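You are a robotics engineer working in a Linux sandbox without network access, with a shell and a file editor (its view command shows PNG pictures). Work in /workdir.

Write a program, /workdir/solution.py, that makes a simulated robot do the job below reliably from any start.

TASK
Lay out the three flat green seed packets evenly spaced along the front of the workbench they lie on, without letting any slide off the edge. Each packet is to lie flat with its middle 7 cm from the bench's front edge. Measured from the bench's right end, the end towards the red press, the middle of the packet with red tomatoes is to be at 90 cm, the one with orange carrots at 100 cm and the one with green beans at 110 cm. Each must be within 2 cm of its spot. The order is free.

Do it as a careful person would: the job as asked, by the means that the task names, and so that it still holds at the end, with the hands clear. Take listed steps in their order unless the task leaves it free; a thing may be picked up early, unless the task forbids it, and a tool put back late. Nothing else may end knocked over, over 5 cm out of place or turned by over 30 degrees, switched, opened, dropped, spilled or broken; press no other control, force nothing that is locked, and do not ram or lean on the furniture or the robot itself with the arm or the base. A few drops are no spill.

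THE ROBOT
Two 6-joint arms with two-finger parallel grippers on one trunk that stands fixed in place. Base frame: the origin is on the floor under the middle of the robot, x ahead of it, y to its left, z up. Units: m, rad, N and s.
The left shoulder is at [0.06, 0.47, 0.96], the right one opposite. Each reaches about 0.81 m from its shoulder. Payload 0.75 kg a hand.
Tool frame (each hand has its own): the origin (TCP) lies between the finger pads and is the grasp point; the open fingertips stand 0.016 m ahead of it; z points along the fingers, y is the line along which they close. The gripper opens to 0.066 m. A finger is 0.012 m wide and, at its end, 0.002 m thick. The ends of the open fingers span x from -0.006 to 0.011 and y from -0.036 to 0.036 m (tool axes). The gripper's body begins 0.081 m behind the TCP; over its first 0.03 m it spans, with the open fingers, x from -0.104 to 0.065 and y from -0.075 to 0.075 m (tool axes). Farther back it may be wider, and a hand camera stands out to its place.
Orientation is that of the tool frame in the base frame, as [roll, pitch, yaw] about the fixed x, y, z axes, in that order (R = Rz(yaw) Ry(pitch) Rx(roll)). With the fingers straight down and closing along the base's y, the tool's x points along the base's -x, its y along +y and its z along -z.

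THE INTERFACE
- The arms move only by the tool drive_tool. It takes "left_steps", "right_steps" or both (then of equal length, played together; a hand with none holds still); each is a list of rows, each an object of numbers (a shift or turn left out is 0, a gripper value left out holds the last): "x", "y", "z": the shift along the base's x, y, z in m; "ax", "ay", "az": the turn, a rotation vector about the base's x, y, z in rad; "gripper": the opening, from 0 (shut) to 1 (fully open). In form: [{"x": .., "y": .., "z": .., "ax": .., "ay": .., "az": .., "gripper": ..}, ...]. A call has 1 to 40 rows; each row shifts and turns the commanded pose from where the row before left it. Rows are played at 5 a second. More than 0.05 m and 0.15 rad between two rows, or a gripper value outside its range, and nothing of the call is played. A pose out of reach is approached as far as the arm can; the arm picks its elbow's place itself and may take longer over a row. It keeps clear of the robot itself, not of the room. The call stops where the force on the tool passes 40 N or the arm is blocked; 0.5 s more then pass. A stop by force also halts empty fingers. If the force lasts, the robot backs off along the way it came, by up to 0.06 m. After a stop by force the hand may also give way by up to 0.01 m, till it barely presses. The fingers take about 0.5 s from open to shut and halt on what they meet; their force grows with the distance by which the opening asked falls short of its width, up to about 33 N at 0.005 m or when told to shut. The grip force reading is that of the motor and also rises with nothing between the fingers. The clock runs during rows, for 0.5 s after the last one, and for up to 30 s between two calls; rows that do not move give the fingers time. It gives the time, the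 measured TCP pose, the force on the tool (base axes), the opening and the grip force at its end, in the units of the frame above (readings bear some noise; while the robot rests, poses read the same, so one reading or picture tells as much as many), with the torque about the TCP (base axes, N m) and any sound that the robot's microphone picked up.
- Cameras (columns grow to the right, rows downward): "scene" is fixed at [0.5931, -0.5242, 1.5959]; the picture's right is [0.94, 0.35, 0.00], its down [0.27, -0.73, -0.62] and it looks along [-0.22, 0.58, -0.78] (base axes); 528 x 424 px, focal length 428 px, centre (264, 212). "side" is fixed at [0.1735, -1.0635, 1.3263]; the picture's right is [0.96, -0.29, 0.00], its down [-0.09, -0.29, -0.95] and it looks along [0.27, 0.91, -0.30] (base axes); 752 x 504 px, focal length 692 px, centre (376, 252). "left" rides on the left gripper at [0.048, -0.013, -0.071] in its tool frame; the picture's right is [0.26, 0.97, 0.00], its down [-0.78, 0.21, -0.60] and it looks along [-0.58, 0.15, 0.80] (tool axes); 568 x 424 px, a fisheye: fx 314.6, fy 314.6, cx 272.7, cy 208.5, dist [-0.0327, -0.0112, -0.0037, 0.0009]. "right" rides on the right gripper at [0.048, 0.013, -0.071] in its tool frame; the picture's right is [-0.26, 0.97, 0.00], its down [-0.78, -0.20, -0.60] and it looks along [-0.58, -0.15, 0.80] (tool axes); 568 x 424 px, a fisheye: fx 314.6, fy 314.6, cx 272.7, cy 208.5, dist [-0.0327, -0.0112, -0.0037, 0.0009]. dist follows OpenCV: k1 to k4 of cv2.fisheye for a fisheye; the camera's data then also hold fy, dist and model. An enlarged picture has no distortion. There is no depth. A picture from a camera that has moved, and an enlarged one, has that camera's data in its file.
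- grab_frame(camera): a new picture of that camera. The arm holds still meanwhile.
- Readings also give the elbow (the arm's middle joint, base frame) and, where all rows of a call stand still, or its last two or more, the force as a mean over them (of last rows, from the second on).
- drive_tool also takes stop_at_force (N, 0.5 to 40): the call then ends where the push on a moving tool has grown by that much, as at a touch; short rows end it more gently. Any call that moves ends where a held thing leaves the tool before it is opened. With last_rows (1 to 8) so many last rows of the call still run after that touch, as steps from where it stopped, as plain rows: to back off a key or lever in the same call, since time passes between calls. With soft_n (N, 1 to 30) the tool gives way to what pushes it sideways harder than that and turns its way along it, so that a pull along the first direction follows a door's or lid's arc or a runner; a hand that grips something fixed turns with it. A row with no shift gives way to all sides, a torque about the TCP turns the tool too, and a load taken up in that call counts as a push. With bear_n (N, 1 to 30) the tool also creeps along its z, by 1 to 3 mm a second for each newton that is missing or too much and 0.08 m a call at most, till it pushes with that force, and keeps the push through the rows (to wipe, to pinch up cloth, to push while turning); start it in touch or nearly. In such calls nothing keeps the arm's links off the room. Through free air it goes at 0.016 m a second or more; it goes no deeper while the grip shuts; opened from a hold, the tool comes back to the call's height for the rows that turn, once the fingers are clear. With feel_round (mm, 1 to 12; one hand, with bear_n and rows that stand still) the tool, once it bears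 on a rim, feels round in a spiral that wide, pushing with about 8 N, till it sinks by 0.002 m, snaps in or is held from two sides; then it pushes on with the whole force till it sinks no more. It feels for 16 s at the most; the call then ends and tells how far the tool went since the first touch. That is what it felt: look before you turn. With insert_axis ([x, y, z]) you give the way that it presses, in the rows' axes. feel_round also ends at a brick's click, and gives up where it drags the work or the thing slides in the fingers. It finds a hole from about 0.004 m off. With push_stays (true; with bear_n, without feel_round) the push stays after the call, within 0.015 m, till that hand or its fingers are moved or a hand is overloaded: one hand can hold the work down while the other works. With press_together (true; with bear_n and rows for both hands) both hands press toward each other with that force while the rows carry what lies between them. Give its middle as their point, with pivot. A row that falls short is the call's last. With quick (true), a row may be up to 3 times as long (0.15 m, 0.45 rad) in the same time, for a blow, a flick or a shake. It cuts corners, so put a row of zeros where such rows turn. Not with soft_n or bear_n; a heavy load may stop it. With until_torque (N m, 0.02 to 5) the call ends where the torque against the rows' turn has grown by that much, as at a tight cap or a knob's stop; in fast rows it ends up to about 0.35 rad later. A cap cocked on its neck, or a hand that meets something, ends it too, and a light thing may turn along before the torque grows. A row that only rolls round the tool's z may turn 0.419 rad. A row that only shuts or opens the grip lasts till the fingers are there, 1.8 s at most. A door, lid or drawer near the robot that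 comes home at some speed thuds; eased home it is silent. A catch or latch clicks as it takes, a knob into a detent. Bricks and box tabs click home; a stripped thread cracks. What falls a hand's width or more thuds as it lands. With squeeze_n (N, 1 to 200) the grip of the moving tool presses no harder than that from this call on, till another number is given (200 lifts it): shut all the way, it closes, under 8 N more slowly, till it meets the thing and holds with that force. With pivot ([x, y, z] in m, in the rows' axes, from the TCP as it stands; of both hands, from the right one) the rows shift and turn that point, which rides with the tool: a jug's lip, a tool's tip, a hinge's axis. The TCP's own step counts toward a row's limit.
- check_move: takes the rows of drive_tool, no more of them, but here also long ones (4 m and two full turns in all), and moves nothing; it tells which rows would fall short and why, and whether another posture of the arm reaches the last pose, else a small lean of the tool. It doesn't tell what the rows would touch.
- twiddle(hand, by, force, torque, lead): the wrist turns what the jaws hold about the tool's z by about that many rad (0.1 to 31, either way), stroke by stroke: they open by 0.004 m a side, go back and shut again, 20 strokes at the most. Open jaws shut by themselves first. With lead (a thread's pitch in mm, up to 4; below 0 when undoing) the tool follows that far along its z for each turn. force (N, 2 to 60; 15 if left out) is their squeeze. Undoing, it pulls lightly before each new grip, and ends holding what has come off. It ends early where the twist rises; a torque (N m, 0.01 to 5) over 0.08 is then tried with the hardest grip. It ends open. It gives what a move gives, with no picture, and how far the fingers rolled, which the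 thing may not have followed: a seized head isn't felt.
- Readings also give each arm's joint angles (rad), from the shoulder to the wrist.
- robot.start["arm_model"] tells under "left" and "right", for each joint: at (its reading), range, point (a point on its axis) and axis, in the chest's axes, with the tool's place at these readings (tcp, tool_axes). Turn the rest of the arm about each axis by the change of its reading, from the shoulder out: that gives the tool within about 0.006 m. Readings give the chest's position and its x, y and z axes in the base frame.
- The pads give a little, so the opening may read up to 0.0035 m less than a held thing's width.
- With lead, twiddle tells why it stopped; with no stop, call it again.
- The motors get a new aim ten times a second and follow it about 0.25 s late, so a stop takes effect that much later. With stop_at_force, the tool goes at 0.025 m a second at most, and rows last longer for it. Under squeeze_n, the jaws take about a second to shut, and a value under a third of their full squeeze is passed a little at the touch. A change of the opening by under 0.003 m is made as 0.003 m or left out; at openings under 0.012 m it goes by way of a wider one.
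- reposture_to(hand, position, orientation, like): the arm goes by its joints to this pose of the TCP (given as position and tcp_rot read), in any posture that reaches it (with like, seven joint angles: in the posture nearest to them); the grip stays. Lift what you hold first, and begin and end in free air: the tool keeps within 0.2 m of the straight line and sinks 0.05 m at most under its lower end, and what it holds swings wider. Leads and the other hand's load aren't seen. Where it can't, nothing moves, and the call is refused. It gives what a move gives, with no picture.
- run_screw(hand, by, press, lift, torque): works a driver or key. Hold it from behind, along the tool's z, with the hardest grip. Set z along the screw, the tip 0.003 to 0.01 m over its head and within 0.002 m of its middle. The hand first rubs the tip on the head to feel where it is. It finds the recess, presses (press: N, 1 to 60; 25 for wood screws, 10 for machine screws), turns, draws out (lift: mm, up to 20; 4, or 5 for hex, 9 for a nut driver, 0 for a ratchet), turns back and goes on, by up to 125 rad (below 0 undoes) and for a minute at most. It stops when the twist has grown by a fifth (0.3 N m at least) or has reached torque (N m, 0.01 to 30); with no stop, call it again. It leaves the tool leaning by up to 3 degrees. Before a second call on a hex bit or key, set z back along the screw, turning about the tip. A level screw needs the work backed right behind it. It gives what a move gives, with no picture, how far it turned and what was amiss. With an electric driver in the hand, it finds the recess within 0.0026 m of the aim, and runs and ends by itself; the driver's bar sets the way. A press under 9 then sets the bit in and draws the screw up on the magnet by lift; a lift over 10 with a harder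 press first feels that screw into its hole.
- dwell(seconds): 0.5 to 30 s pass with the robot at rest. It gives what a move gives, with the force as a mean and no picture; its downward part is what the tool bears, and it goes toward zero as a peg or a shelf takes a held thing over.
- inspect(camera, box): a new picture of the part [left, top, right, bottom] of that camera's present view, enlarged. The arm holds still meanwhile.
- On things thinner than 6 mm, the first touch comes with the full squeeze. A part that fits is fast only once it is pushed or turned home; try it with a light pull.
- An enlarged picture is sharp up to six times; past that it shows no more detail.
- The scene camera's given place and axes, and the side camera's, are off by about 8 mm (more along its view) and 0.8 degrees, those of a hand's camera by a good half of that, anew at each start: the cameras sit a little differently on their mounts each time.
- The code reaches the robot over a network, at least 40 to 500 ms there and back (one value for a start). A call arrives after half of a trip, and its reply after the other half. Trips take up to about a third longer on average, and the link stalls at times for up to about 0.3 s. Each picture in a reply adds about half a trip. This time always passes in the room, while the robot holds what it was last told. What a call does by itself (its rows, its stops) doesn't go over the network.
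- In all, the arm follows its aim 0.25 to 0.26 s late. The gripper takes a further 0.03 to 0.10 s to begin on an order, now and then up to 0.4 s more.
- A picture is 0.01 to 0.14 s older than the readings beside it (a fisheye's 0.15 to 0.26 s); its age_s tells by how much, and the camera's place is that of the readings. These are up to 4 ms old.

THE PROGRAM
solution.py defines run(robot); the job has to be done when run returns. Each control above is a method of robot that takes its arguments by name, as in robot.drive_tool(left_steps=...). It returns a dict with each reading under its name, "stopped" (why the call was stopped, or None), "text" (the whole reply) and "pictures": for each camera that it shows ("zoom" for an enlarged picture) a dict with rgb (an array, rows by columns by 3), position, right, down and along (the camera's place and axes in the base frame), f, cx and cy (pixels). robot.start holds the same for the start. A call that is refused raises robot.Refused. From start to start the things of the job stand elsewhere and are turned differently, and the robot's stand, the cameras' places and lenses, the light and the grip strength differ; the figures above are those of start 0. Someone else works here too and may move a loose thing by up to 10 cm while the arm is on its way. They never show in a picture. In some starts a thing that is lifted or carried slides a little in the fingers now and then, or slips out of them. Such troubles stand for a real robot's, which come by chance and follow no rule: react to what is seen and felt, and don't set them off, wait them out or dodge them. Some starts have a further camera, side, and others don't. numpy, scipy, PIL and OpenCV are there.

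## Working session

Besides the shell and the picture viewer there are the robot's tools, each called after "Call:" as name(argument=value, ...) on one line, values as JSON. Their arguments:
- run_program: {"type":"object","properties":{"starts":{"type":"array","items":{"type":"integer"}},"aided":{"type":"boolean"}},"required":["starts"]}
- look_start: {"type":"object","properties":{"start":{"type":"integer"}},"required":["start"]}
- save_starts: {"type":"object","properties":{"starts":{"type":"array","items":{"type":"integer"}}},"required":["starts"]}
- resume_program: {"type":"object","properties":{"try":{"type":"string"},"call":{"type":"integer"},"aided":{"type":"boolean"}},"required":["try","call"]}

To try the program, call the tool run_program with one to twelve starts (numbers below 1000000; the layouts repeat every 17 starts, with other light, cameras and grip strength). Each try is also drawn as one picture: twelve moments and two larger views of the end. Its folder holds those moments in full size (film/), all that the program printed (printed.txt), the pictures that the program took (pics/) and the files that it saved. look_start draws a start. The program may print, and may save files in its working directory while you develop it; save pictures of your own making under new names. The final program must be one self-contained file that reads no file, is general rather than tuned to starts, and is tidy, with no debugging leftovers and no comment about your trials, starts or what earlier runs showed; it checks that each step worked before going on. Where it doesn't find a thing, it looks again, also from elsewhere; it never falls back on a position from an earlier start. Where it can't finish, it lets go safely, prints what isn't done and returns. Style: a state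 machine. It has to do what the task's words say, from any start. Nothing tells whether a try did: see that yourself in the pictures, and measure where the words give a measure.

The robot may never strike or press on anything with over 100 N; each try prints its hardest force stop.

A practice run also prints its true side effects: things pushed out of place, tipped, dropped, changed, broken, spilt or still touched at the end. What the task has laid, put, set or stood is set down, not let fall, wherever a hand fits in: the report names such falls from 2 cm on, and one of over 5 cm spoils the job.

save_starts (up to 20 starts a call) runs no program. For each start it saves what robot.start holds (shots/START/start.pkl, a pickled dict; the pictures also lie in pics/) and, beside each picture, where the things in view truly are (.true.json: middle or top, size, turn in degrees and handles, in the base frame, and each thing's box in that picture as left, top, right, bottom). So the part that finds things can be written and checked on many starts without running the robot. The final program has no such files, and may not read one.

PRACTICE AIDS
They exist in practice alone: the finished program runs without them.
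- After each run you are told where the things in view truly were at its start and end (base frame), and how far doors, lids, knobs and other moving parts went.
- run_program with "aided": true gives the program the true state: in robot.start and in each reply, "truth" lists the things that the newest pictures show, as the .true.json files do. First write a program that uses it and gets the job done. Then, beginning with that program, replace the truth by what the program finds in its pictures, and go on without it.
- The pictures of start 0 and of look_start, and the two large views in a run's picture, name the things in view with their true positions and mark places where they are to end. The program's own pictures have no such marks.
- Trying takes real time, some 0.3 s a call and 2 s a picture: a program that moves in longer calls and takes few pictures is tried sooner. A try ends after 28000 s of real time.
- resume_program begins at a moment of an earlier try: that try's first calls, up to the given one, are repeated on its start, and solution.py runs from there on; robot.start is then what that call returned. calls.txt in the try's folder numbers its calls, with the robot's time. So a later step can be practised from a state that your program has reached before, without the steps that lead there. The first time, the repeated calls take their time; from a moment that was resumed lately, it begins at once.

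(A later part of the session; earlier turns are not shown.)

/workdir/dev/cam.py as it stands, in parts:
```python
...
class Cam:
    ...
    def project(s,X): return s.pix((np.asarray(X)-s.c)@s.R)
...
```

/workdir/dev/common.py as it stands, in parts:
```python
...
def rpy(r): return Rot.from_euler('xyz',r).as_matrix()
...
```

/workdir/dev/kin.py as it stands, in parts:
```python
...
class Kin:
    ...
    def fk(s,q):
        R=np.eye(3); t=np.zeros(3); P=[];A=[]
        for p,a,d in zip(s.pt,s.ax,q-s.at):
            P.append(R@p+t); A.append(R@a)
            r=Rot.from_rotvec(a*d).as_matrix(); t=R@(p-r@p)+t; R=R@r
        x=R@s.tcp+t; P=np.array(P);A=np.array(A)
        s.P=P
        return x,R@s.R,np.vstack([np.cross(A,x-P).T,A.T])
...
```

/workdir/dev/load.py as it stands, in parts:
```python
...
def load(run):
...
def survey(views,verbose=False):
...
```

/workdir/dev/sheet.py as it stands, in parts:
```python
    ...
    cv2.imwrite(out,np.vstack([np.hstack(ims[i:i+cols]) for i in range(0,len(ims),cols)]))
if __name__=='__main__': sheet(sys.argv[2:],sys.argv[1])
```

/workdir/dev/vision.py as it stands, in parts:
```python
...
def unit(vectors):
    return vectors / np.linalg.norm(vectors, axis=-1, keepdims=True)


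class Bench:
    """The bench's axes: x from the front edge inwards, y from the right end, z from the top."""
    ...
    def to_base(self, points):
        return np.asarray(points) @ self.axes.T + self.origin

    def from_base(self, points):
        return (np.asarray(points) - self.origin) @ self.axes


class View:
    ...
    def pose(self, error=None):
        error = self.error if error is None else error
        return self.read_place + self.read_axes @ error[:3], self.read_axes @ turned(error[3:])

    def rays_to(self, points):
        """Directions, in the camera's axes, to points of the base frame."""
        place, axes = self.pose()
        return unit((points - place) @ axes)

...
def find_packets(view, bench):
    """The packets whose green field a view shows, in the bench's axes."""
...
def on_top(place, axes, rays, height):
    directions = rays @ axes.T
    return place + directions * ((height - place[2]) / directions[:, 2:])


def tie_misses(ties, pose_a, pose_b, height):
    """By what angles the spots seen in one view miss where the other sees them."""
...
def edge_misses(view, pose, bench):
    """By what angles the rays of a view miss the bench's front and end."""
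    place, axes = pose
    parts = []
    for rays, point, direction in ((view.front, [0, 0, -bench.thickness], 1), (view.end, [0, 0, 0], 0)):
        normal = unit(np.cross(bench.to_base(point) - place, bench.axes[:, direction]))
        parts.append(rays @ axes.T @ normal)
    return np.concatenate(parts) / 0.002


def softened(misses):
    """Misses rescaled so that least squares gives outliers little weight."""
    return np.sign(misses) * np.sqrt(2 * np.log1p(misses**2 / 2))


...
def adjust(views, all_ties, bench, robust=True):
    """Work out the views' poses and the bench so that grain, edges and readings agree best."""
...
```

```bash
cd /workdir; cat > dev/prep.py <<'E'
import sys,time,os; sys.path.insert(0,'dev')
from load import *
import vision
for run in sys.argv[1:]:
    run=os.path.basename(run)
    views,org,P,st=load(run)
    b,T=survey(views)
    last=views[[i for i,v in enumerate(views) if v.hand=='right'][np.argmin([v.read_place[1] for v in views if v.hand=='right'])]]
    for v in views:
        if len(v.end) and abs(b.from_base(on_top(*v.pose(),v.end,b.origin[2]))[:,1].mean())>0.01: v.end=v.end[:0]
    b=adjust(views,T,b)
    obs=[(v,p.kind,v.rays_to(b.to_base([*p.middle,.002]))) for v in views for p in find_packets(v,b) if np.abs(p.middle-P[p.kind]).max()<.1 and abs(p.turn)<.2]
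    for v in views: v.rgb=None; v.state={k:x for k,x in v.state.items() if k not in('pictures','truth')}
    st={k:x for k,x in st.items() if k!='pictures'}
    pickle.dump((views,T,b,obs,org,P,st),open(f'/tmp/prep_{run}.pkl','wb'))
E
python3 dev/prep.py runs/005_start[02] runs/006_*
cat > dev/model.py <<'E'
import sys,time,os,glob,pickle; sys.path.insert(0,'dev')
from vision import *
from kin import Kin
np.set_printoptions(precision=1,suppress=True,linewidth=220)
def gmat(v,st):
    K=Kin(st,v.hand); q=np.array(v.state[v.hand+'_joint angles'])[Kin.J]; x,Q,J=K.fk(q); ax=J[3:].T; p=v.read_place; R=v.read_axes; P=K.P
    Jc=np.vstack([R.T@np.cross(ax,p-P).T,R.T@ax.T])
    links=np.array([P[2]-P[1],P[4]-P[2],x-P[4]]); links=unit(links)
    Lk=np.vstack([R.T@links.T,np.zeros((3,3))])
    arm=lambda i,pts,m: sum(mm*np.cross(pp-P[i],[0,0,-1])@ax[i] for pp,mm in zip(pts,m))
    hand=(P[4]+x)/2
    sag=np.column_stack([Jc[:,1]*arm(1,[P[2],P[4],hand],[1,.6,.8]),Jc[:,2]*arm(2,[P[4],hand],[.6,.8]),Jc[:,4]*arm(4,[hand],[.8])])
    base=np.vstack([R.T,np.zeros((3,3))])
    btilt=np.vstack([R.T@np.cross(np.eye(3)[:2],p-P[1]).T,R.T@np.eye(3)[:2].T])
    return np.hstack([Jc,np.eye(6),Lk,sag,base,btilt])
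def solve(data,sig,pose_sig,truth=False):
    views,T,b,obs,org,P,st=data
    G=[gmat(v,st) for v in views]; n=G[0].shape[1]; sig=np.array(sig)
    # marginalise the arm parameters: whiten the joint prior of all view errors
    C=np.diag(np.tile(pose_sig,len(views))**2); A=np.zeros((6*len(views),2*n))
    for i,v in enumerate(views): A[6*i:6*i+6,n*(v.hand=='left'):][:,:n]=G[i]*sig
    C=C+A@A.T; W=np.linalg.inv(np.linalg.cholesky(C))
    index={v:i for i,v in enumerate(views)}
    def f(x):
        t=Bench(x[:3],x[3],x[4]); poses=[v.pose(e) for v,e in zip(views,x[5:].reshape(-1,6))]
        s=[edge_misses(v,p,t) for v,p in zip(views,poses)]+[tie_misses(k,poses[index[k.a]],poses[index[k.b]],t.origin[2]) for k in T]
        r=[softened(np.concatenate(s))*2,W@x[5:]]
        if truth:
            r.append((x[:4]-np.r_[org,0])/1e-4)
            r+=[(t.from_base(on_top(*poses[index[v]],ray[None],t.origin[2]+.002))[0,:2]-P[k])/.0005 for v,k,ray in obs]
        return np.concatenate(r)
    x0=np.r_[b.origin,b.yaw,b.thickness,*(v.error for v in views)]
    res=least_squares(f,x0,x_scale='jac',ftol=1e-5,max_nfev=12); x=res.x
    t=Bench(x[:3],x[3],x[4]); poses=[v.pose(e) for v,e in zip(views,x[5:].reshape(-1,6))]
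    e={k:np.median([t.from_base(on_top(*poses[index[v]],ray[None],t.origin[2]+.002))[0,:2]-P[k] for v,kk,ray in obs if kk==k],0)*1e3 for k in P}
    par=(A.T@np.linalg.solve(C,x[5:])).reshape(2,n)*sig
    return e,(t.origin-org)*1e3,par,((W@x[5:])**2).sum()+2*-np.log(np.diag(W)).sum(),x[5:],A/np.tile(sig,2)
def sigs(j=(.012,.008,.008,.04,.03,.04),mt=.006,mr=.008,lk=1e-6,sag=1e-6,base=1e-6,bt=1e-6):
    return np.r_[j,[mt]*3,[mr]*3,[lk]*3,[sag]*3,[base]*3,[bt]*2]
if __name__=='__main__':
    D={f[10:-4]:pickle.load(open(f,'rb')) for f in sorted(glob.glob('/tmp/prep_*'))}
    ps=np.r_[[.001]*3,[.003]*3]
    for nm,s in dict(a=sigs(),b=sigs(mt=.003),c=sigs(lk=.004,mt=.003),d=sigs(sag=.02)).items():
        r=[solve(d,s,ps) for d in D.values()]
        y=np.array([x[0]['beans'][1] for x in r]); print(nm,y,'rms',np.sqrt((y**2).mean()).round(1),'z',np.array([x[1][2] for x in r]),'nll',round(sum(x[3] for x in r)))
E
time python3 dev/model.py
```

```text
a [-8.6 -4.3 -2.1 -2.8 -3.1 -1.9 -2.1 -4.3 -0.7 -4.2] rms 4.0 z [ 0.1 -0.9 -1.3 -2.7 -3.1 -3.3 -1.5 -2.8  0.8 -0.9] nll -8488
b [-8.7 -3.3 -2.8 -3.2 -3.7 -2.1 -1.7 -5.3 -0.9 -4.1] rms 4.1 z [ 1.1 -0.7 -0.7 -3.4 -4.3 -3.4 -2.  -2.7  2.2 -0.2] nll -8542
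c [ -4.1   0.4  -6.9  -3.   -5.2  -4.2   1.7 -12.   -4.5  -7.7] rms 5.9 z [-0.3 -1.  -1.2 -3.1 -3.4 -3.5 -1.3 -2.7  1.1 -0.3] nll -8452
d [-8.3 -4.2 -1.9 -3.  -3.2 -1.7 -2.1 -4.6 -0.6 -4.3] rms 4.0 z [ 0.  -1.  -1.4 -2.5 -2.9 -3.4 -1.7 -2.8  0.9 -1.2] nll -8414
real	0m38.805s
user	1m4.254s
sys	0m0.396s
```

```bash
cd /workdir; sed -i 's/(view.end, \[0, 0, 0\], 0)/(view.end, [0, 0, -0.004], 0)/' dev/vision.py; cat > /tmp/c.py <<'E'
import sys; sys.path.insert(0,'dev')
from model import *
D={f[10:-4]:pickle.load(open(f,'rb')) for f in sorted(glob.glob('/tmp/prep_*'))}
ps=np.r_[[.001]*3,[.003]*3]
r=[solve(d,sigs(mt=.004),ps) for d in D.values()]
for k in('tomatoes','beans'): print(k,np.array([x[0][k] for x in r]).T)
R=[solve(d,sigs(mt=.004),ps,True) for d in D.values()]
for nm,x in zip(D,R): print(nm,np.degrees(x[2][0,:6]),x[2][0,6:9]*1e3,np.degrees(x[2][0,9:12]),'|',np.degrees(x[2][1,:6]),x[2][1,6:9]*1e3)
from scipy.optimize import minimize
def nll(l,show=False):
    l=np.exp(l); s=np.tile(sigs(l[:6],l[6],l[7],l[8],l[9],l[10],l[11]),2); tot=0
    for x in R:
        e=x[4]; A=x[5]*s; C=np.diag(np.tile([l[12]]*3+[l[13]]*3,len(e)//6)**2)+A@A.T
        tot+=e@np.linalg.solve(C,e)+np.linalg.slogdet(C)[1]
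    return tot
o=minimize(nll,np.log([.012,.008,.008,.04,.03,.04,.004,.008,.002,.005,.002,.003,.001,.003]),method='L-BFGS-B')
print(np.round(np.exp(o.x)*1e3,2),o.fun)
E
time python3 /tmp/c.py
```

```text
tomatoes [[-1.2  0.4  0.3  0.7  0.4 -0.1  0.3  0.1  0.1  0.2]
 [-0.2  1.2  0.9  1.7  0.2  1.9  0.6 -1.5  2.3  0.6]]
beans [[-1.3  0.5 -0.   0.6  0.7  0.1  0.1 -0.2  0.1  0. ]
 [-3.1  1.  -0.2  0.6 -0.4  1.9  0.8 -3.2  2.9 -0.4]]
005_start0 [-0.2  0.1  0.6  0.8 -0.7 -0.1] [-3.   5.   8.1] [-0.9 -0.1 -0.1] | [ 0.5  0.  -0.2 -3.   2.2  0.8] [-3.8  4.1 11.2]
005_start2 [ 0.2  0.3  0.2 -0.3  1.7 -0. ] [7.3 4.1 5.5] [-0.6  0.3  0.1] | [ 0.3  0.   0.  -1.4 -0.1  2.4] [ 1.8 -1.9  0.6]
006_start1 [-0.9 -0.4 -0.2  2.7  0.5  1.2] [-3.  -1.2 -1.7] [0.  0.1 0.2] | [ 0.1  0.2 -0.  -0.1 -0.6 -2.1] [ 4.1 -2.7 -6.8]
006_start10 [-0.8  0.1 -0.5  2.6 -2.6  2.8] [ -1.2  -1.3 -10.9] [0.1 0.1 0.2] | [ 0.5 -0.2 -0.1 -1.  -1.6  2.8] [ 0.6 -2.2 -5.2]
006_start13 [ 0.1 -0.1 -0.2 -0.1 -1.9 -2.1] [ -3.   -0.4 -12.8] [0.2 0.4 0.2] | [ 1.3  0.1 -0.2 -3.5  1.4  0.7] [ 0.  -0.3 -3.5]
006_start4 [-0.4 -0.3  0.1  1.3  1.7  1. ] [-0.2  7.2  9.1] [0.2 0.  0.1] | [ 0.3 -0.2 -0.1 -0.8 -0.7 -0.1] [ 1.5  3.6 -3.8]
006_start5 [-0.1  0.1 -0.   0.4 -1.3 -4.1] [  2.4  -2.6 -10.8] [-0.2  0.1 -0.2] | [ 0.8  0.4  0.1 -2.9  0.8  0.4] [-2.   1.5  4.6]
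006_start6 [ 0.3  0.  -0.3 -1.1  1.1  1.9] [0.2 2.9 3.4] [-0.  -0.5 -0.2] | [-1.1 -0.1 -0.3  3.8  0.3  2.9] [ 8.1  4.2 -6.9]
006_start7 [-0.1 -0.4 -0.1  0.5 -0.9  3.2] [-0.6 -1.8  3.4] [ 0.4 -0.1  0.1] | [-0.2 -0.3  0.1  0.6  0.2 -1.1] [ 1.9 -0.9  3.9]
006_start9 [-0.4 -0.2  0.4  1.4  0.3 -1.7] [3.2 2.6 7.2] [-0.3  0.1 -0.1] | [-0.8 -0.3  0.   2.9 -0.2 -2.4] [ 4.8  3.  -0.9]
[11.4  4.2  6.  34.8 23.6 37.2  4.2  4.4  0.5  0.7  2.8  3.3  0.3  0.7] -9293.815043445562
real	0m31.391s
user	0m52.497s
sys	0m0.200s
```

```bash
cd /workdir
cat > /tmp/a.py <<'E'
import sys; sys.path.insert(0,'dev')
from cam import *; from common import rpy
import itertools
def box(c,im,k,o,p,R,lo,hi,col):
    for a in itertools.product((0,1),repeat=3):
        for i in range(3):
            if a[i]==0:
                b=list(a); b[i]=1
                P=[(c.project(p+R@np.where(v,hi,lo))-o)*k for v in(a,b)]
                cv2.line(im,tuple(P[0].astype(int)),tuple(P[1].astype(int)),col,1,cv2.LINE_AA)
out=[]
for s,cam,h in((1,'side','right'),(5,'side','right'),(6,'side','right'),(9,'scene','right'),(10,'scene','right'),(14,'scene','right')):
    d=pickle.load(open(f'shots/{s}/start.pkl','rb')); c=Cam(d['pictures'][cam]); p=np.array(d[h+'_position']); R=rpy(d[h+'_tcp_rot'])
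    m=c.project(p+R@[-.03,0,-.09]); dist=np.linalg.norm(p-c.c); r=c.f*.17/dist; k=260/r; o=m-r
    im=cv2.warpAffine(c.rgb[:,:,::-1],np.array([[k,0,-o[0]*k],[0,k,-o[1]*k]]),(520,520),flags=cv2.INTER_CUBIC); im=(255*(im/255)**.55).astype(np.uint8)
    box(c,im,k,o,p,R,[-.104,-.075,-.111],[.065,.075,-.081],(0,255,0)); box(c,im,k,o,p,R,[-.13,-.025,-.15],[-.07,.025,-.085],(0,0,255))
    out.append(im)
row=[]
for s,cam in((0,'side'),(6,'side'),(7,'scene')):
    import json
    d=pickle.load(open(f'shots/{s}/start.pkl','rb')); c=Cam(d['pictures'][cam])
    top=[t['top'] for t in json.load(open(f'shots/{s}/pics/000_scene.true.json'))['things'] if 'top' in t][0]; org=np.array([top[0]-.07,top[1]-1,.86])
    m=c.project(org+[.15,1.0,.12]); r=c.f*.27/np.linalg.norm(org+[.15,1,.12]-c.c); k=260/r; o=m-r
    im=cv2.warpAffine(c.rgb[:,:,::-1],np.array([[k,0,-o[0]*k],[0,k,-o[1]*k]]),(520,520),flags=cv2.INTER_CUBIC)
    I=np.eye(3)
    box(c,im,k,o,org,I,[.15,.61,.14],[.29,.95,.15],(0,255,0)); box(c,im,k,o,org,I,[.11,1.14,.125],[.17,1.2,.13],(0,0,255)); box(c,im,k,o,org,I,[.10,1.12,.24],[.19,1.22,.25],(255,0,255))
    box(c,im,k,o,org,I,[0,.8,0],[.1275,1.3,0],(255,0,0))
    out.append(im)
cv2.imwrite('/tmp/s.png',np.vstack([np.hstack(out[i:i+3]) for i in(0,3,6)]))
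E
python3 /tmp/a.py
```

```text
(no output)
```

View /tmp/s.png

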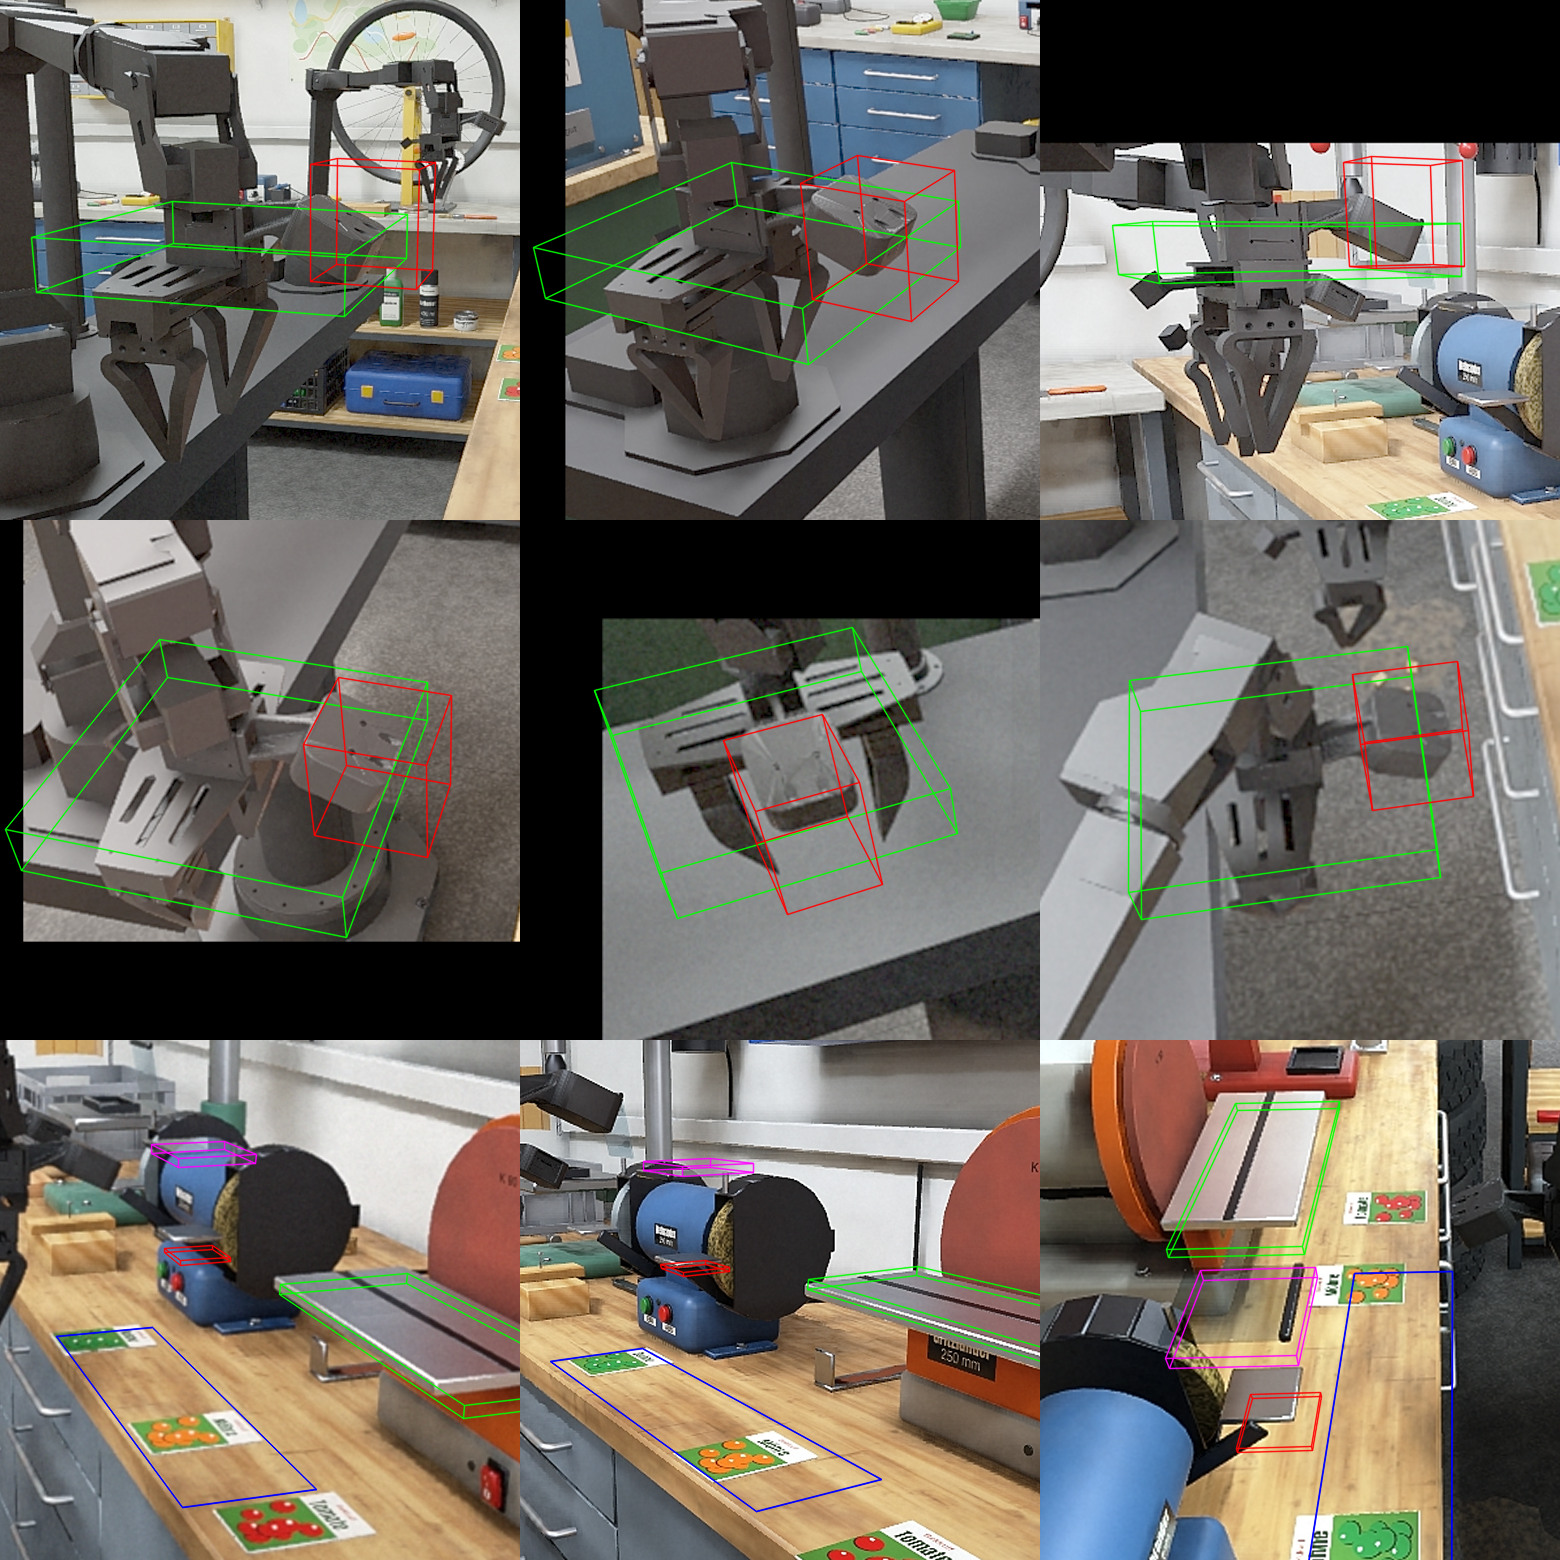

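```bash
cd /workdir; ls; ls dev runs; cat dev/vision.py
```

```text
dev
mont.py
pics
runs
shots
solution.py
start0
tab.py
dev:
cam.py
common.py
exp1.py
exp2.py
exp3.py
exp4.py
kin.py
load.py
model.py
prep.py
sheet.py
vision.py

runs:
002_start1
003_start0
004_start0
005_start0
005_start2
005_start3
006_start1
006_start10
006_start13
006_start4
006_start5
006_start6
006_start7
006_start9
import itertools
from collections import namedtuple

import cv2
import numpy as np
from scipy.optimize import least_squares
from scipy.spatial.transform import Rotation

# A packet in its own axes: x runs from the picture towards the white label.
PACKET_HALF = np.array([0.0575, 0.040])
PACKET_THICKNESS = 0.002
FIELD_MIDDLE = -0.0163
FIELD_HALF = np.array([0.0392, 0.038])

GRAIN_PIXEL = 0.00125
PATCH = (28, 48)

Packet = namedtuple("Packet", "kind middle turn doubt")
Ties = namedtuple("Ties", "a b rays_a rays_b")


def turned(vector):
    return Rotation.from_rotvec(vector).as_matrix()


def turned_flat(angle):
    return np.array([[np.cos(angle), -np.sin(angle)], [np.sin(angle), np.cos(angle)]])


def unit(vectors):
    return vectors / np.linalg.norm(vectors, axis=-1, keepdims=True)


class Bench:
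    """The bench's axes: x from the front edge inwards, y from the right end, z from the top."""

    def __init__(self, origin, yaw=0.0, thickness=0.04):
        self.origin = np.array(origin, float)
        self.yaw = yaw
        self.thickness = thickness
        self.axes = turned([0, 0, yaw])

    def to_base(self, points):
        return np.asarray(points) @ self.axes.T + self.origin

    def from_base(self, points):
        return (np.asarray(points) - self.origin) @ self.axes


class View:
    """A hand camera's picture, with the pose that was read and the pose that is worked out."""

    def __init__(self, hand, picture):
        self.hand = hand
        self.rgb = np.asarray(picture["rgb"], np.float32)
        self.focal = np.array([picture["f"], picture.get("fy", picture["f"])])
        self.centre = np.array([picture["cx"], picture["cy"]])
        self.dist = np.asarray(picture["dist"])
        axes = np.array([picture["right"], picture["down"], picture["along"]]).T
        self.read_axes = Rotation.from_matrix(axes).as_matrix()
        self.read_place = np.array(picture["position"], float)
        self.error = np.zeros(6)
        self.front = np.zeros((0, 3))
        self.end = np.zeros((0, 3))

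    def pose(self, error=None):
        error = self.error if error is None else error
        return self.read_place + self.read_axes @ error[:3], self.read_axes @ turned(error[3:])

    def rays_to(self, points):
        """Directions, in the camera's axes, to points of the base frame."""
        place, axes = self.pose()
        return unit((points - place) @ axes)

    def sample(self, points):
        """The colours at points of the base frame, and which of them the picture shows."""
        rays = self.rays_to(points)
        off_axis = np.hypot(rays[..., 0], rays[..., 1]) + 1e-12
        angle = np.arctan2(off_axis, rays[..., 2])
        radius = angle * np.polyval([*self.dist[::-1], 1.0], angle**2)
        pixels = rays[..., :2] * (radius / off_axis)[..., None] * self.focal + self.centre
        size = np.array(self.rgb.shape[1::-1])
        seen = (angle < 0.95) & np.all((pixels > 2) & (pixels < size - 3), axis=-1)
        colours = cv2.remap(self.rgb, pixels.astype(np.float32), None, cv2.INTER_LINEAR)
        return colours * seen[..., None], seen


class TopView:
    """A view as seen from straight above: rows run along the bench's x, columns along its y."""

    def __init__(self, view, bench, depths, reach, pixel, height=0.0):
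        self.view, self.bench, self.pixel, self.height = view, bench, pixel, height
        self.eye = bench.from_base(view.pose()[0])
        self.first = np.round(np.array([depths[0], self.eye[1] - reach]) / pixel).astype(int)
        shape = (round((depths[1] - depths[0]) / pixel), round(2 * reach / pixel))
        self.rgb, self.seen = view.sample(self.points(np.stack(np.indices(shape), -1)))

    def places(self, cells):
        return (cells + self.first) * self.pixel

    def points(self, cells):
        flat = self.places(cells)
        return self.bench.to_base(np.concatenate([flat, np.full_like(flat[..., :1], self.height)], -1))

    def rays(self, cells):
        return self.view.rays_to(self.points(cells))


def is_wood(rgb):
    red, green, blue = np.moveaxis(cv2.GaussianBlur(rgb, (0, 0), 1.0), -1, 0)
    warmth = red - blue
    return (red > 70) & (warmth > 0.1 * red) & (green - blue > 0.4 * warmth) & (green < red + 4)


def disc(radius):
    return cv2.getStructuringElement(cv2.MORPH_ELLIPSE, (2 * radius + 1,) * 2)


def board_mask(top):
    """The largest stretch of bare wood in a top view."""
    wood = cv2.morphologyEx(is_wood(top.rgb).astype(np.uint8), cv2.MORPH_OPEN, disc(2))
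    count, labels, stats, _ = cv2.connectedComponentsWithStats(wood)
    if count < 2:
        return wood > 0
    areas = stats[:, cv2.CC_STAT_AREA] * top.pixel**2
    return (labels > 0) & (areas[labels] > 0.003)


def border_cells(board, seen, red, slope_limit=0.35):
    """Cells on the straight line along which the board begins, coming down the columns."""
    columns = np.flatnonzero(board.any(0))
    rows = board.argmax(0)[columns]
    inside = (rows > 8) & (rows < board.shape[0] - 8)
    rows, columns = rows[inside], columns[inside]
    inside = seen[rows - 8, columns]
    rows, columns = rows[inside], columns[inside]
    if len(rows) < 20:
        return np.zeros((0, 2))
    near = rows[:, None] + np.arange(-5, 6)
    rise = np.maximum(np.diff(red[near, columns[:, None]], axis=1), 0)
    rise = np.maximum(rise - 0.5 * rise.max(1, keepdims=True), 0) + 1e-9
    rows = (rise * (near[:, 1:] - 0.5)).sum(1) / rise.sum(1)
    best = np.zeros(len(rows), bool)
    picks = np.linspace(0, len(rows) - 1, 24).astype(int)
    for i, j in itertools.combinations(np.unique(picks), 2):
        slope = (rows[j] - rows[i]) / (columns[j] - columns[i])
        fits = np.abs(rows[i] + slope * (columns - columns[i]) - rows) < 1.5
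        if abs(slope) < slope_limit and fits.sum() > best.sum():
            best = fits
    return np.stack([rows, columns], -1)[best]


def thinned(cells, count):
    return np.array([part.mean(0) for part in np.array_split(cells, count)])


def find_front(view, bench, depths):
    """Rays to the lower edge of the board's front."""
    top = TopView(view, bench, depths, 0.45, 0.0015)
    cells = border_cells(board_mask(top), top.seen, top.rgb[..., 0])
    if len(cells) * top.pixel < 0.15:
        return np.zeros((0, 3))
    return top.rays(thinned(cells, 12))


def find_end(view, bench):
    """Rays to the board's right end, if it lies near by and to the right of the camera."""
    top = TopView(view, bench, (0.0, 0.16), 0.4, 0.0015)
    cells = border_cells(board_mask(top).T, top.seen.T, top.rgb[..., 0].T, 0.2)[:, ::-1]
    if len(cells) * top.pixel < 0.06:
        return np.zeros((0, 3))
    places = top.places(cells)
    if places[:, 0].min() > 0.04 or places[:, 1].mean() > top.eye[1] - 0.02:
        return np.zeros((0, 3))
    return top.rays(thinned(cells, 6))


def grain(view, bench, depths):
    """A top view with the fine pattern of the bare wood."""
    top = TopView(view, bench, depths, 0.45, GRAIN_PIXEL)
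    top.bare = cv2.erode(board_mask(top).astype(np.float32), disc(4))
    shade = np.log(top.rgb[..., 1] + top.rgb[..., 2] + 30) * top.bare

    def smooth(sigma):
        return cv2.GaussianBlur(shade, (0, 0), sigma) / (cv2.GaussianBlur(top.bare, (0, 0), sigma) + 1e-6)

    top.pattern = (smooth(1.1) - smooth(4.5)) * top.bare
    return top


def peak_offset(scores):
    """Where the top of a 3 x 3 patch of scores lies, from its middle."""
    slope = np.array([scores[2, 1] - scores[0, 1], scores[1, 2] - scores[1, 0]]) / 2
    cross = (scores[2, 2] + scores[0, 0] - scores[2, 0] - scores[0, 2]) / 4
    bend = np.array([[scores[2, 1] + scores[0, 1] - 2 * scores[1, 1], cross],
                     [cross, scores[1, 2] + scores[1, 0] - 2 * scores[1, 1]]])
    return np.clip(-np.linalg.lstsq(bend, slope, rcond=None)[0], -1, 1)


def tie(a, b, search):
    """Spots of grain that two top views share, sought up to `search` (x, y) apart."""
    size = np.array(PATCH)
    margin = np.round(np.array(search) / GRAIN_PIXEL).astype(int)
    pad = [(m + s, m + s) for m, s in zip(margin, size)]
    pattern, bare = np.pad(b.pattern, pad), np.pad(b.bare, pad)

    def cut(image, corner, extent):
        return image[corner[0]:corner[0] + extent[0], corner[1]:corner[1] + extent[1]]

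    pairs = []
    for corner in itertools.product(*(range(0, n - s, s * 2 // 3) for n, s in zip(a.bare.shape, size))):
        window = corner + a.first - b.first + size
        if window.min() < 0 or np.any(window + size + 2 * margin > pattern.shape):
            continue
        if cut(a.bare, corner, size).mean() < 0.95 or cut(bare, window, size + 2 * margin).sum() < size.prod():
            continue
        scores = cv2.matchTemplate(cut(pattern, window, size + 2 * margin) + 1e-4,
                                   cut(a.pattern, corner, size), cv2.TM_CCORR_NORMED)
        peak = np.array(np.unravel_index(scores.argmax(), scores.shape))
        if scores.max() < 0.55 or peak.min() == 0 or np.any(peak == 2 * margin):
            continue
        if cut(bare, window + peak, size).mean() < 0.95:
            continue
        shift = peak + peak_offset(cut(scores, peak - 1, (3, 3)))
        pairs.append([corner + (size - 1) / 2, window + shift - margin - size + (size - 1) / 2])
    if len(pairs) < 8:
        return None
    cells_a, cells_b = np.array(pairs).transpose(1, 0, 2).copy()
    warp, agree = cv2.estimateAffine2D(cells_a, cells_b, ransacReprojThreshold=3.0)
    if warp is None or agree.sum() < 8 or np.abs(warp[:, :2] - np.eye(2)).max() > 0.25:
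        return None
    agree = agree.ravel() > 0
    return Ties(a.view, b.view, a.rays(cells_a[agree]), b.rays(cells_b[agree]))


def greenness(rgb):
    red, green, blue = np.moveaxis(rgb, -1, 0)
    return np.clip((green - np.maximum(red, blue) - 4) / (green + 25) * 7, 0, 1)


def whiteness(rgb):
    return np.clip((rgb.min(-1) / (rgb.max(-1) + 25) - 0.62) * 7, 0, 1)


def packet_kernels(turn, pixel):
    """Weights that reward green round the rim of the field, none outside it, and a white label."""
    half = int(0.075 / pixel)
    x, y = np.moveaxis((np.stack(np.indices((2 * half + 1,) * 2), -1) - half) * pixel @ turned_flat(turn), -1, 0)
    outside = np.maximum(np.abs(x - FIELD_MIDDLE) - FIELD_HALF[0], np.abs(y) - FIELD_HALF[1])
    rim = (outside < 0) & (outside > -0.007)
    halo = (outside > 0.001) & (outside < 0.005)
    label = (x > FIELD_MIDDLE + FIELD_HALF[0]) & (x < PACKET_HALF[0]) & (np.abs(y) < FIELD_HALF[1])
    return (rim / rim.sum() - halo / halo.sum()).astype(np.float32), (label / label.sum()).astype(np.float32)


def fit_field(colours_at, middle, turn):
    """Fit the green field's four sides; gives the packet's middle and turn, and the share of each side found."""
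    along = np.linspace(-0.85, 0.85, 18)
    normals = np.repeat([[1, 0], [-1, 0], [0, 1], [0, -1]], len(along), axis=0)
    spots = (normals + np.abs(normals[:, ::-1]) * np.tile(along, 4)[:, None]) * FIELD_HALF + [FIELD_MIDDLE, 0]
    levers = normals[:, 1] * spots[:, 0] - normals[:, 0] * spots[:, 1]
    model = np.column_stack([normals, levers, np.abs(normals)])
    for span in (0.010, 0.005, 0.004):
        steps = np.linspace(-span, span, 41)
        probes = spots[:, None] + normals[:, None] * steps[:, None]
        rgb = colours_at(middle + probes @ turned_flat(turn).T)
        drop = np.maximum(-np.diff(greenness(rgb), axis=1), 0) * (rgb[:, 1:].max(-1) > 70)
        found = drop.sum(1) > 0.4
        if found.sum() < 20:
            return None
        misses = (drop * (steps[1:] + steps[:-1]) / 2).sum(1) / (drop.sum(1) + 1e-9)
        weights = found.astype(float)
        for _ in range(6):
            fix = np.linalg.lstsq(np.vstack([model * weights[:, None], np.diag([0, 0, 0, 0.5, 0.5])]),
                                  np.r_[misses * weights, np.zeros(5)], rcond=None)[0]
            left = np.abs(misses - model @ fix)
            weights = found / (1 + (left / 0.001) ** 2)
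        middle, turn = middle + turned_flat(turn) @ fix[:2], turn + fix[2]
    return middle, turn, (found & (left < 0.0015)).reshape(4, -1).mean(1), fix[3:]


def packet_kind(colours_at, middle, turn):
    """Which vegetable a packet shows, by the hues in its field."""
    grid = np.stack(np.meshgrid(*np.linspace(-0.8, 0.8, 25) * FIELD_HALF[:, None]), -1) + [FIELD_MIDDLE, 0]
    hue, saturation, value = np.moveaxis(
        cv2.cvtColor(colours_at(middle + grid @ turned_flat(turn).T) / 255, cv2.COLOR_RGB2HSV), -1, 0)
    hue = (hue[(saturation > 0.25) & (value > 0.15)] + 60) % 360 - 60
    warm = hue[hue < 55]
    if len(warm) < 0.15 * len(hue):
        return "beans"
    return "tomatoes" if np.median(warm) < 14 else "carrots"


def find_packets(view, bench):
    """The packets whose green field a view shows, in the bench's axes."""
    top = TopView(view, bench, (-0.10, 0.36), 0.5, 0.002, PACKET_THICKNESS)
    green, white = greenness(top.rgb), whiteness(top.rgb)
    turns = np.radians(np.arange(-180, 180, 10))
    scores = []
    for turn in turns:
        field, label = packet_kernels(turn, top.pixel)
        scores.append(cv2.filter2D(green, -1, field) + 0.4 * cv2.filter2D(white, -1, label))
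    best, best_turn = np.max(scores, 0), turns[np.argmax(scores, 0)]

    def colours_at(places):
        heights = np.full_like(places[..., :1], PACKET_THICKNESS)
        return view.sample(bench.to_base(np.concatenate([places, heights], -1)))[0]

    packets = []
    while best.max() > 0.55:
        cell = np.unravel_index(best.argmax(), best.shape)
        score = best.max()
        cv2.circle(best, (int(cell[1]), int(cell[0])), round(0.06 / top.pixel), 0, -1)
        fit = fit_field(colours_at, top.places(np.array(cell)), best_turn[cell])
        if fit is None:
            continue
        middle, turn, shares, growth = fit
        DEBUG.append((score, middle, turn, shares, growth))
        if shares.min() > 0.4 and np.abs(growth).max() < 0.005:
            doubt = np.linalg.norm(np.r_[middle, 0] - top.eye) ** 2 / top.eye[2] / shares.mean()
            packets.append(Packet(packet_kind(colours_at, middle, turn), middle, turn, doubt))
    return packets


DEBUG = []


def on_top(place, axes, rays, height):
    directions = rays @ axes.T
    return place + directions * ((height - place[2]) / directions[:, 2:])


def tie_misses(ties, pose_a, pose_b, height):
    """By what angles the spots seen in one view miss where the other sees them."""
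    spots = (on_top(*pose_a, ties.rays_a, height) + on_top(*pose_b, ties.rays_b, height)) / 2
    parts = []
    for (place, axes), rays in ((pose_a, ties.rays_a), (pose_b, ties.rays_b)):
        miss = unit(spots - place) - rays @ axes.T
        parts.append((miss * [1.0, 0.5, 1.0]).ravel())
    return np.concatenate(parts) / 0.002


def edge_misses(view, pose, bench):
    """By what angles the rays of a view miss the bench's front and end."""
    place, axes = pose
    parts = []
    for rays, point, direction in ((view.front, [0, 0, -bench.thickness], 1), (view.end, [0, 0, -0.004], 0)):
        normal = unit(np.cross(bench.to_base(point) - place, bench.axes[:, direction]))
        parts.append(rays @ axes.T @ normal)
    return np.concatenate(parts) / 0.002


def softened(misses):
    """Misses rescaled so that least squares gives outliers little weight."""
    return np.sign(misses) * np.sqrt(2 * np.log1p(misses**2 / 2))


HAND_DOUBT = np.array([0.005] * 3 + [0.05] * 3)
POSE_DOUBT = np.array([0.004] * 3 + [0.025] * 3)


def adjust(views, all_ties, bench, robust=True):
    """Work out the views' poses and the bench so that grain, edges and readings agree best."""
    index = {view: i for i, view in enumerate(views)}
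    hands = np.array([view.hand == "left" for view in views], int)

    def unpack(x):
        return Bench(x[:3], x[3], x[4]), x[5:17].reshape(2, 6), x[17:].reshape(-1, 6)

    def misses(x):
        trial, common, errors = unpack(x)
        poses = [view.pose(error) for view, error in zip(views, errors)]
        seen = [edge_misses(view, pose, trial) for view, pose in zip(views, poses)]
        seen += [tie_misses(t, poses[index[t.a]], poses[index[t.b]], trial.origin[2]) for t in all_ties]
        seen = np.concatenate(seen)
        return np.concatenate([softened(seen) if robust else seen, (common / HAND_DOUBT).ravel(),
                               ((errors - common[hands]) / POSE_DOUBT).ravel(),
                               (x[:5] - begin[:5]) / [0.2, 0.5, 0.1, 0.3, 0.02]])

    begin = np.r_[bench.origin, bench.yaw, bench.thickness, np.zeros(12), *(view.error for view in views)]
    result = least_squares(misses, begin, x_scale="jac", ftol=1e-5, max_nfev=30)
    bench, _, errors = unpack(result.x)
    for view, error in zip(views, errors):
        view.error = error
    return bench
```

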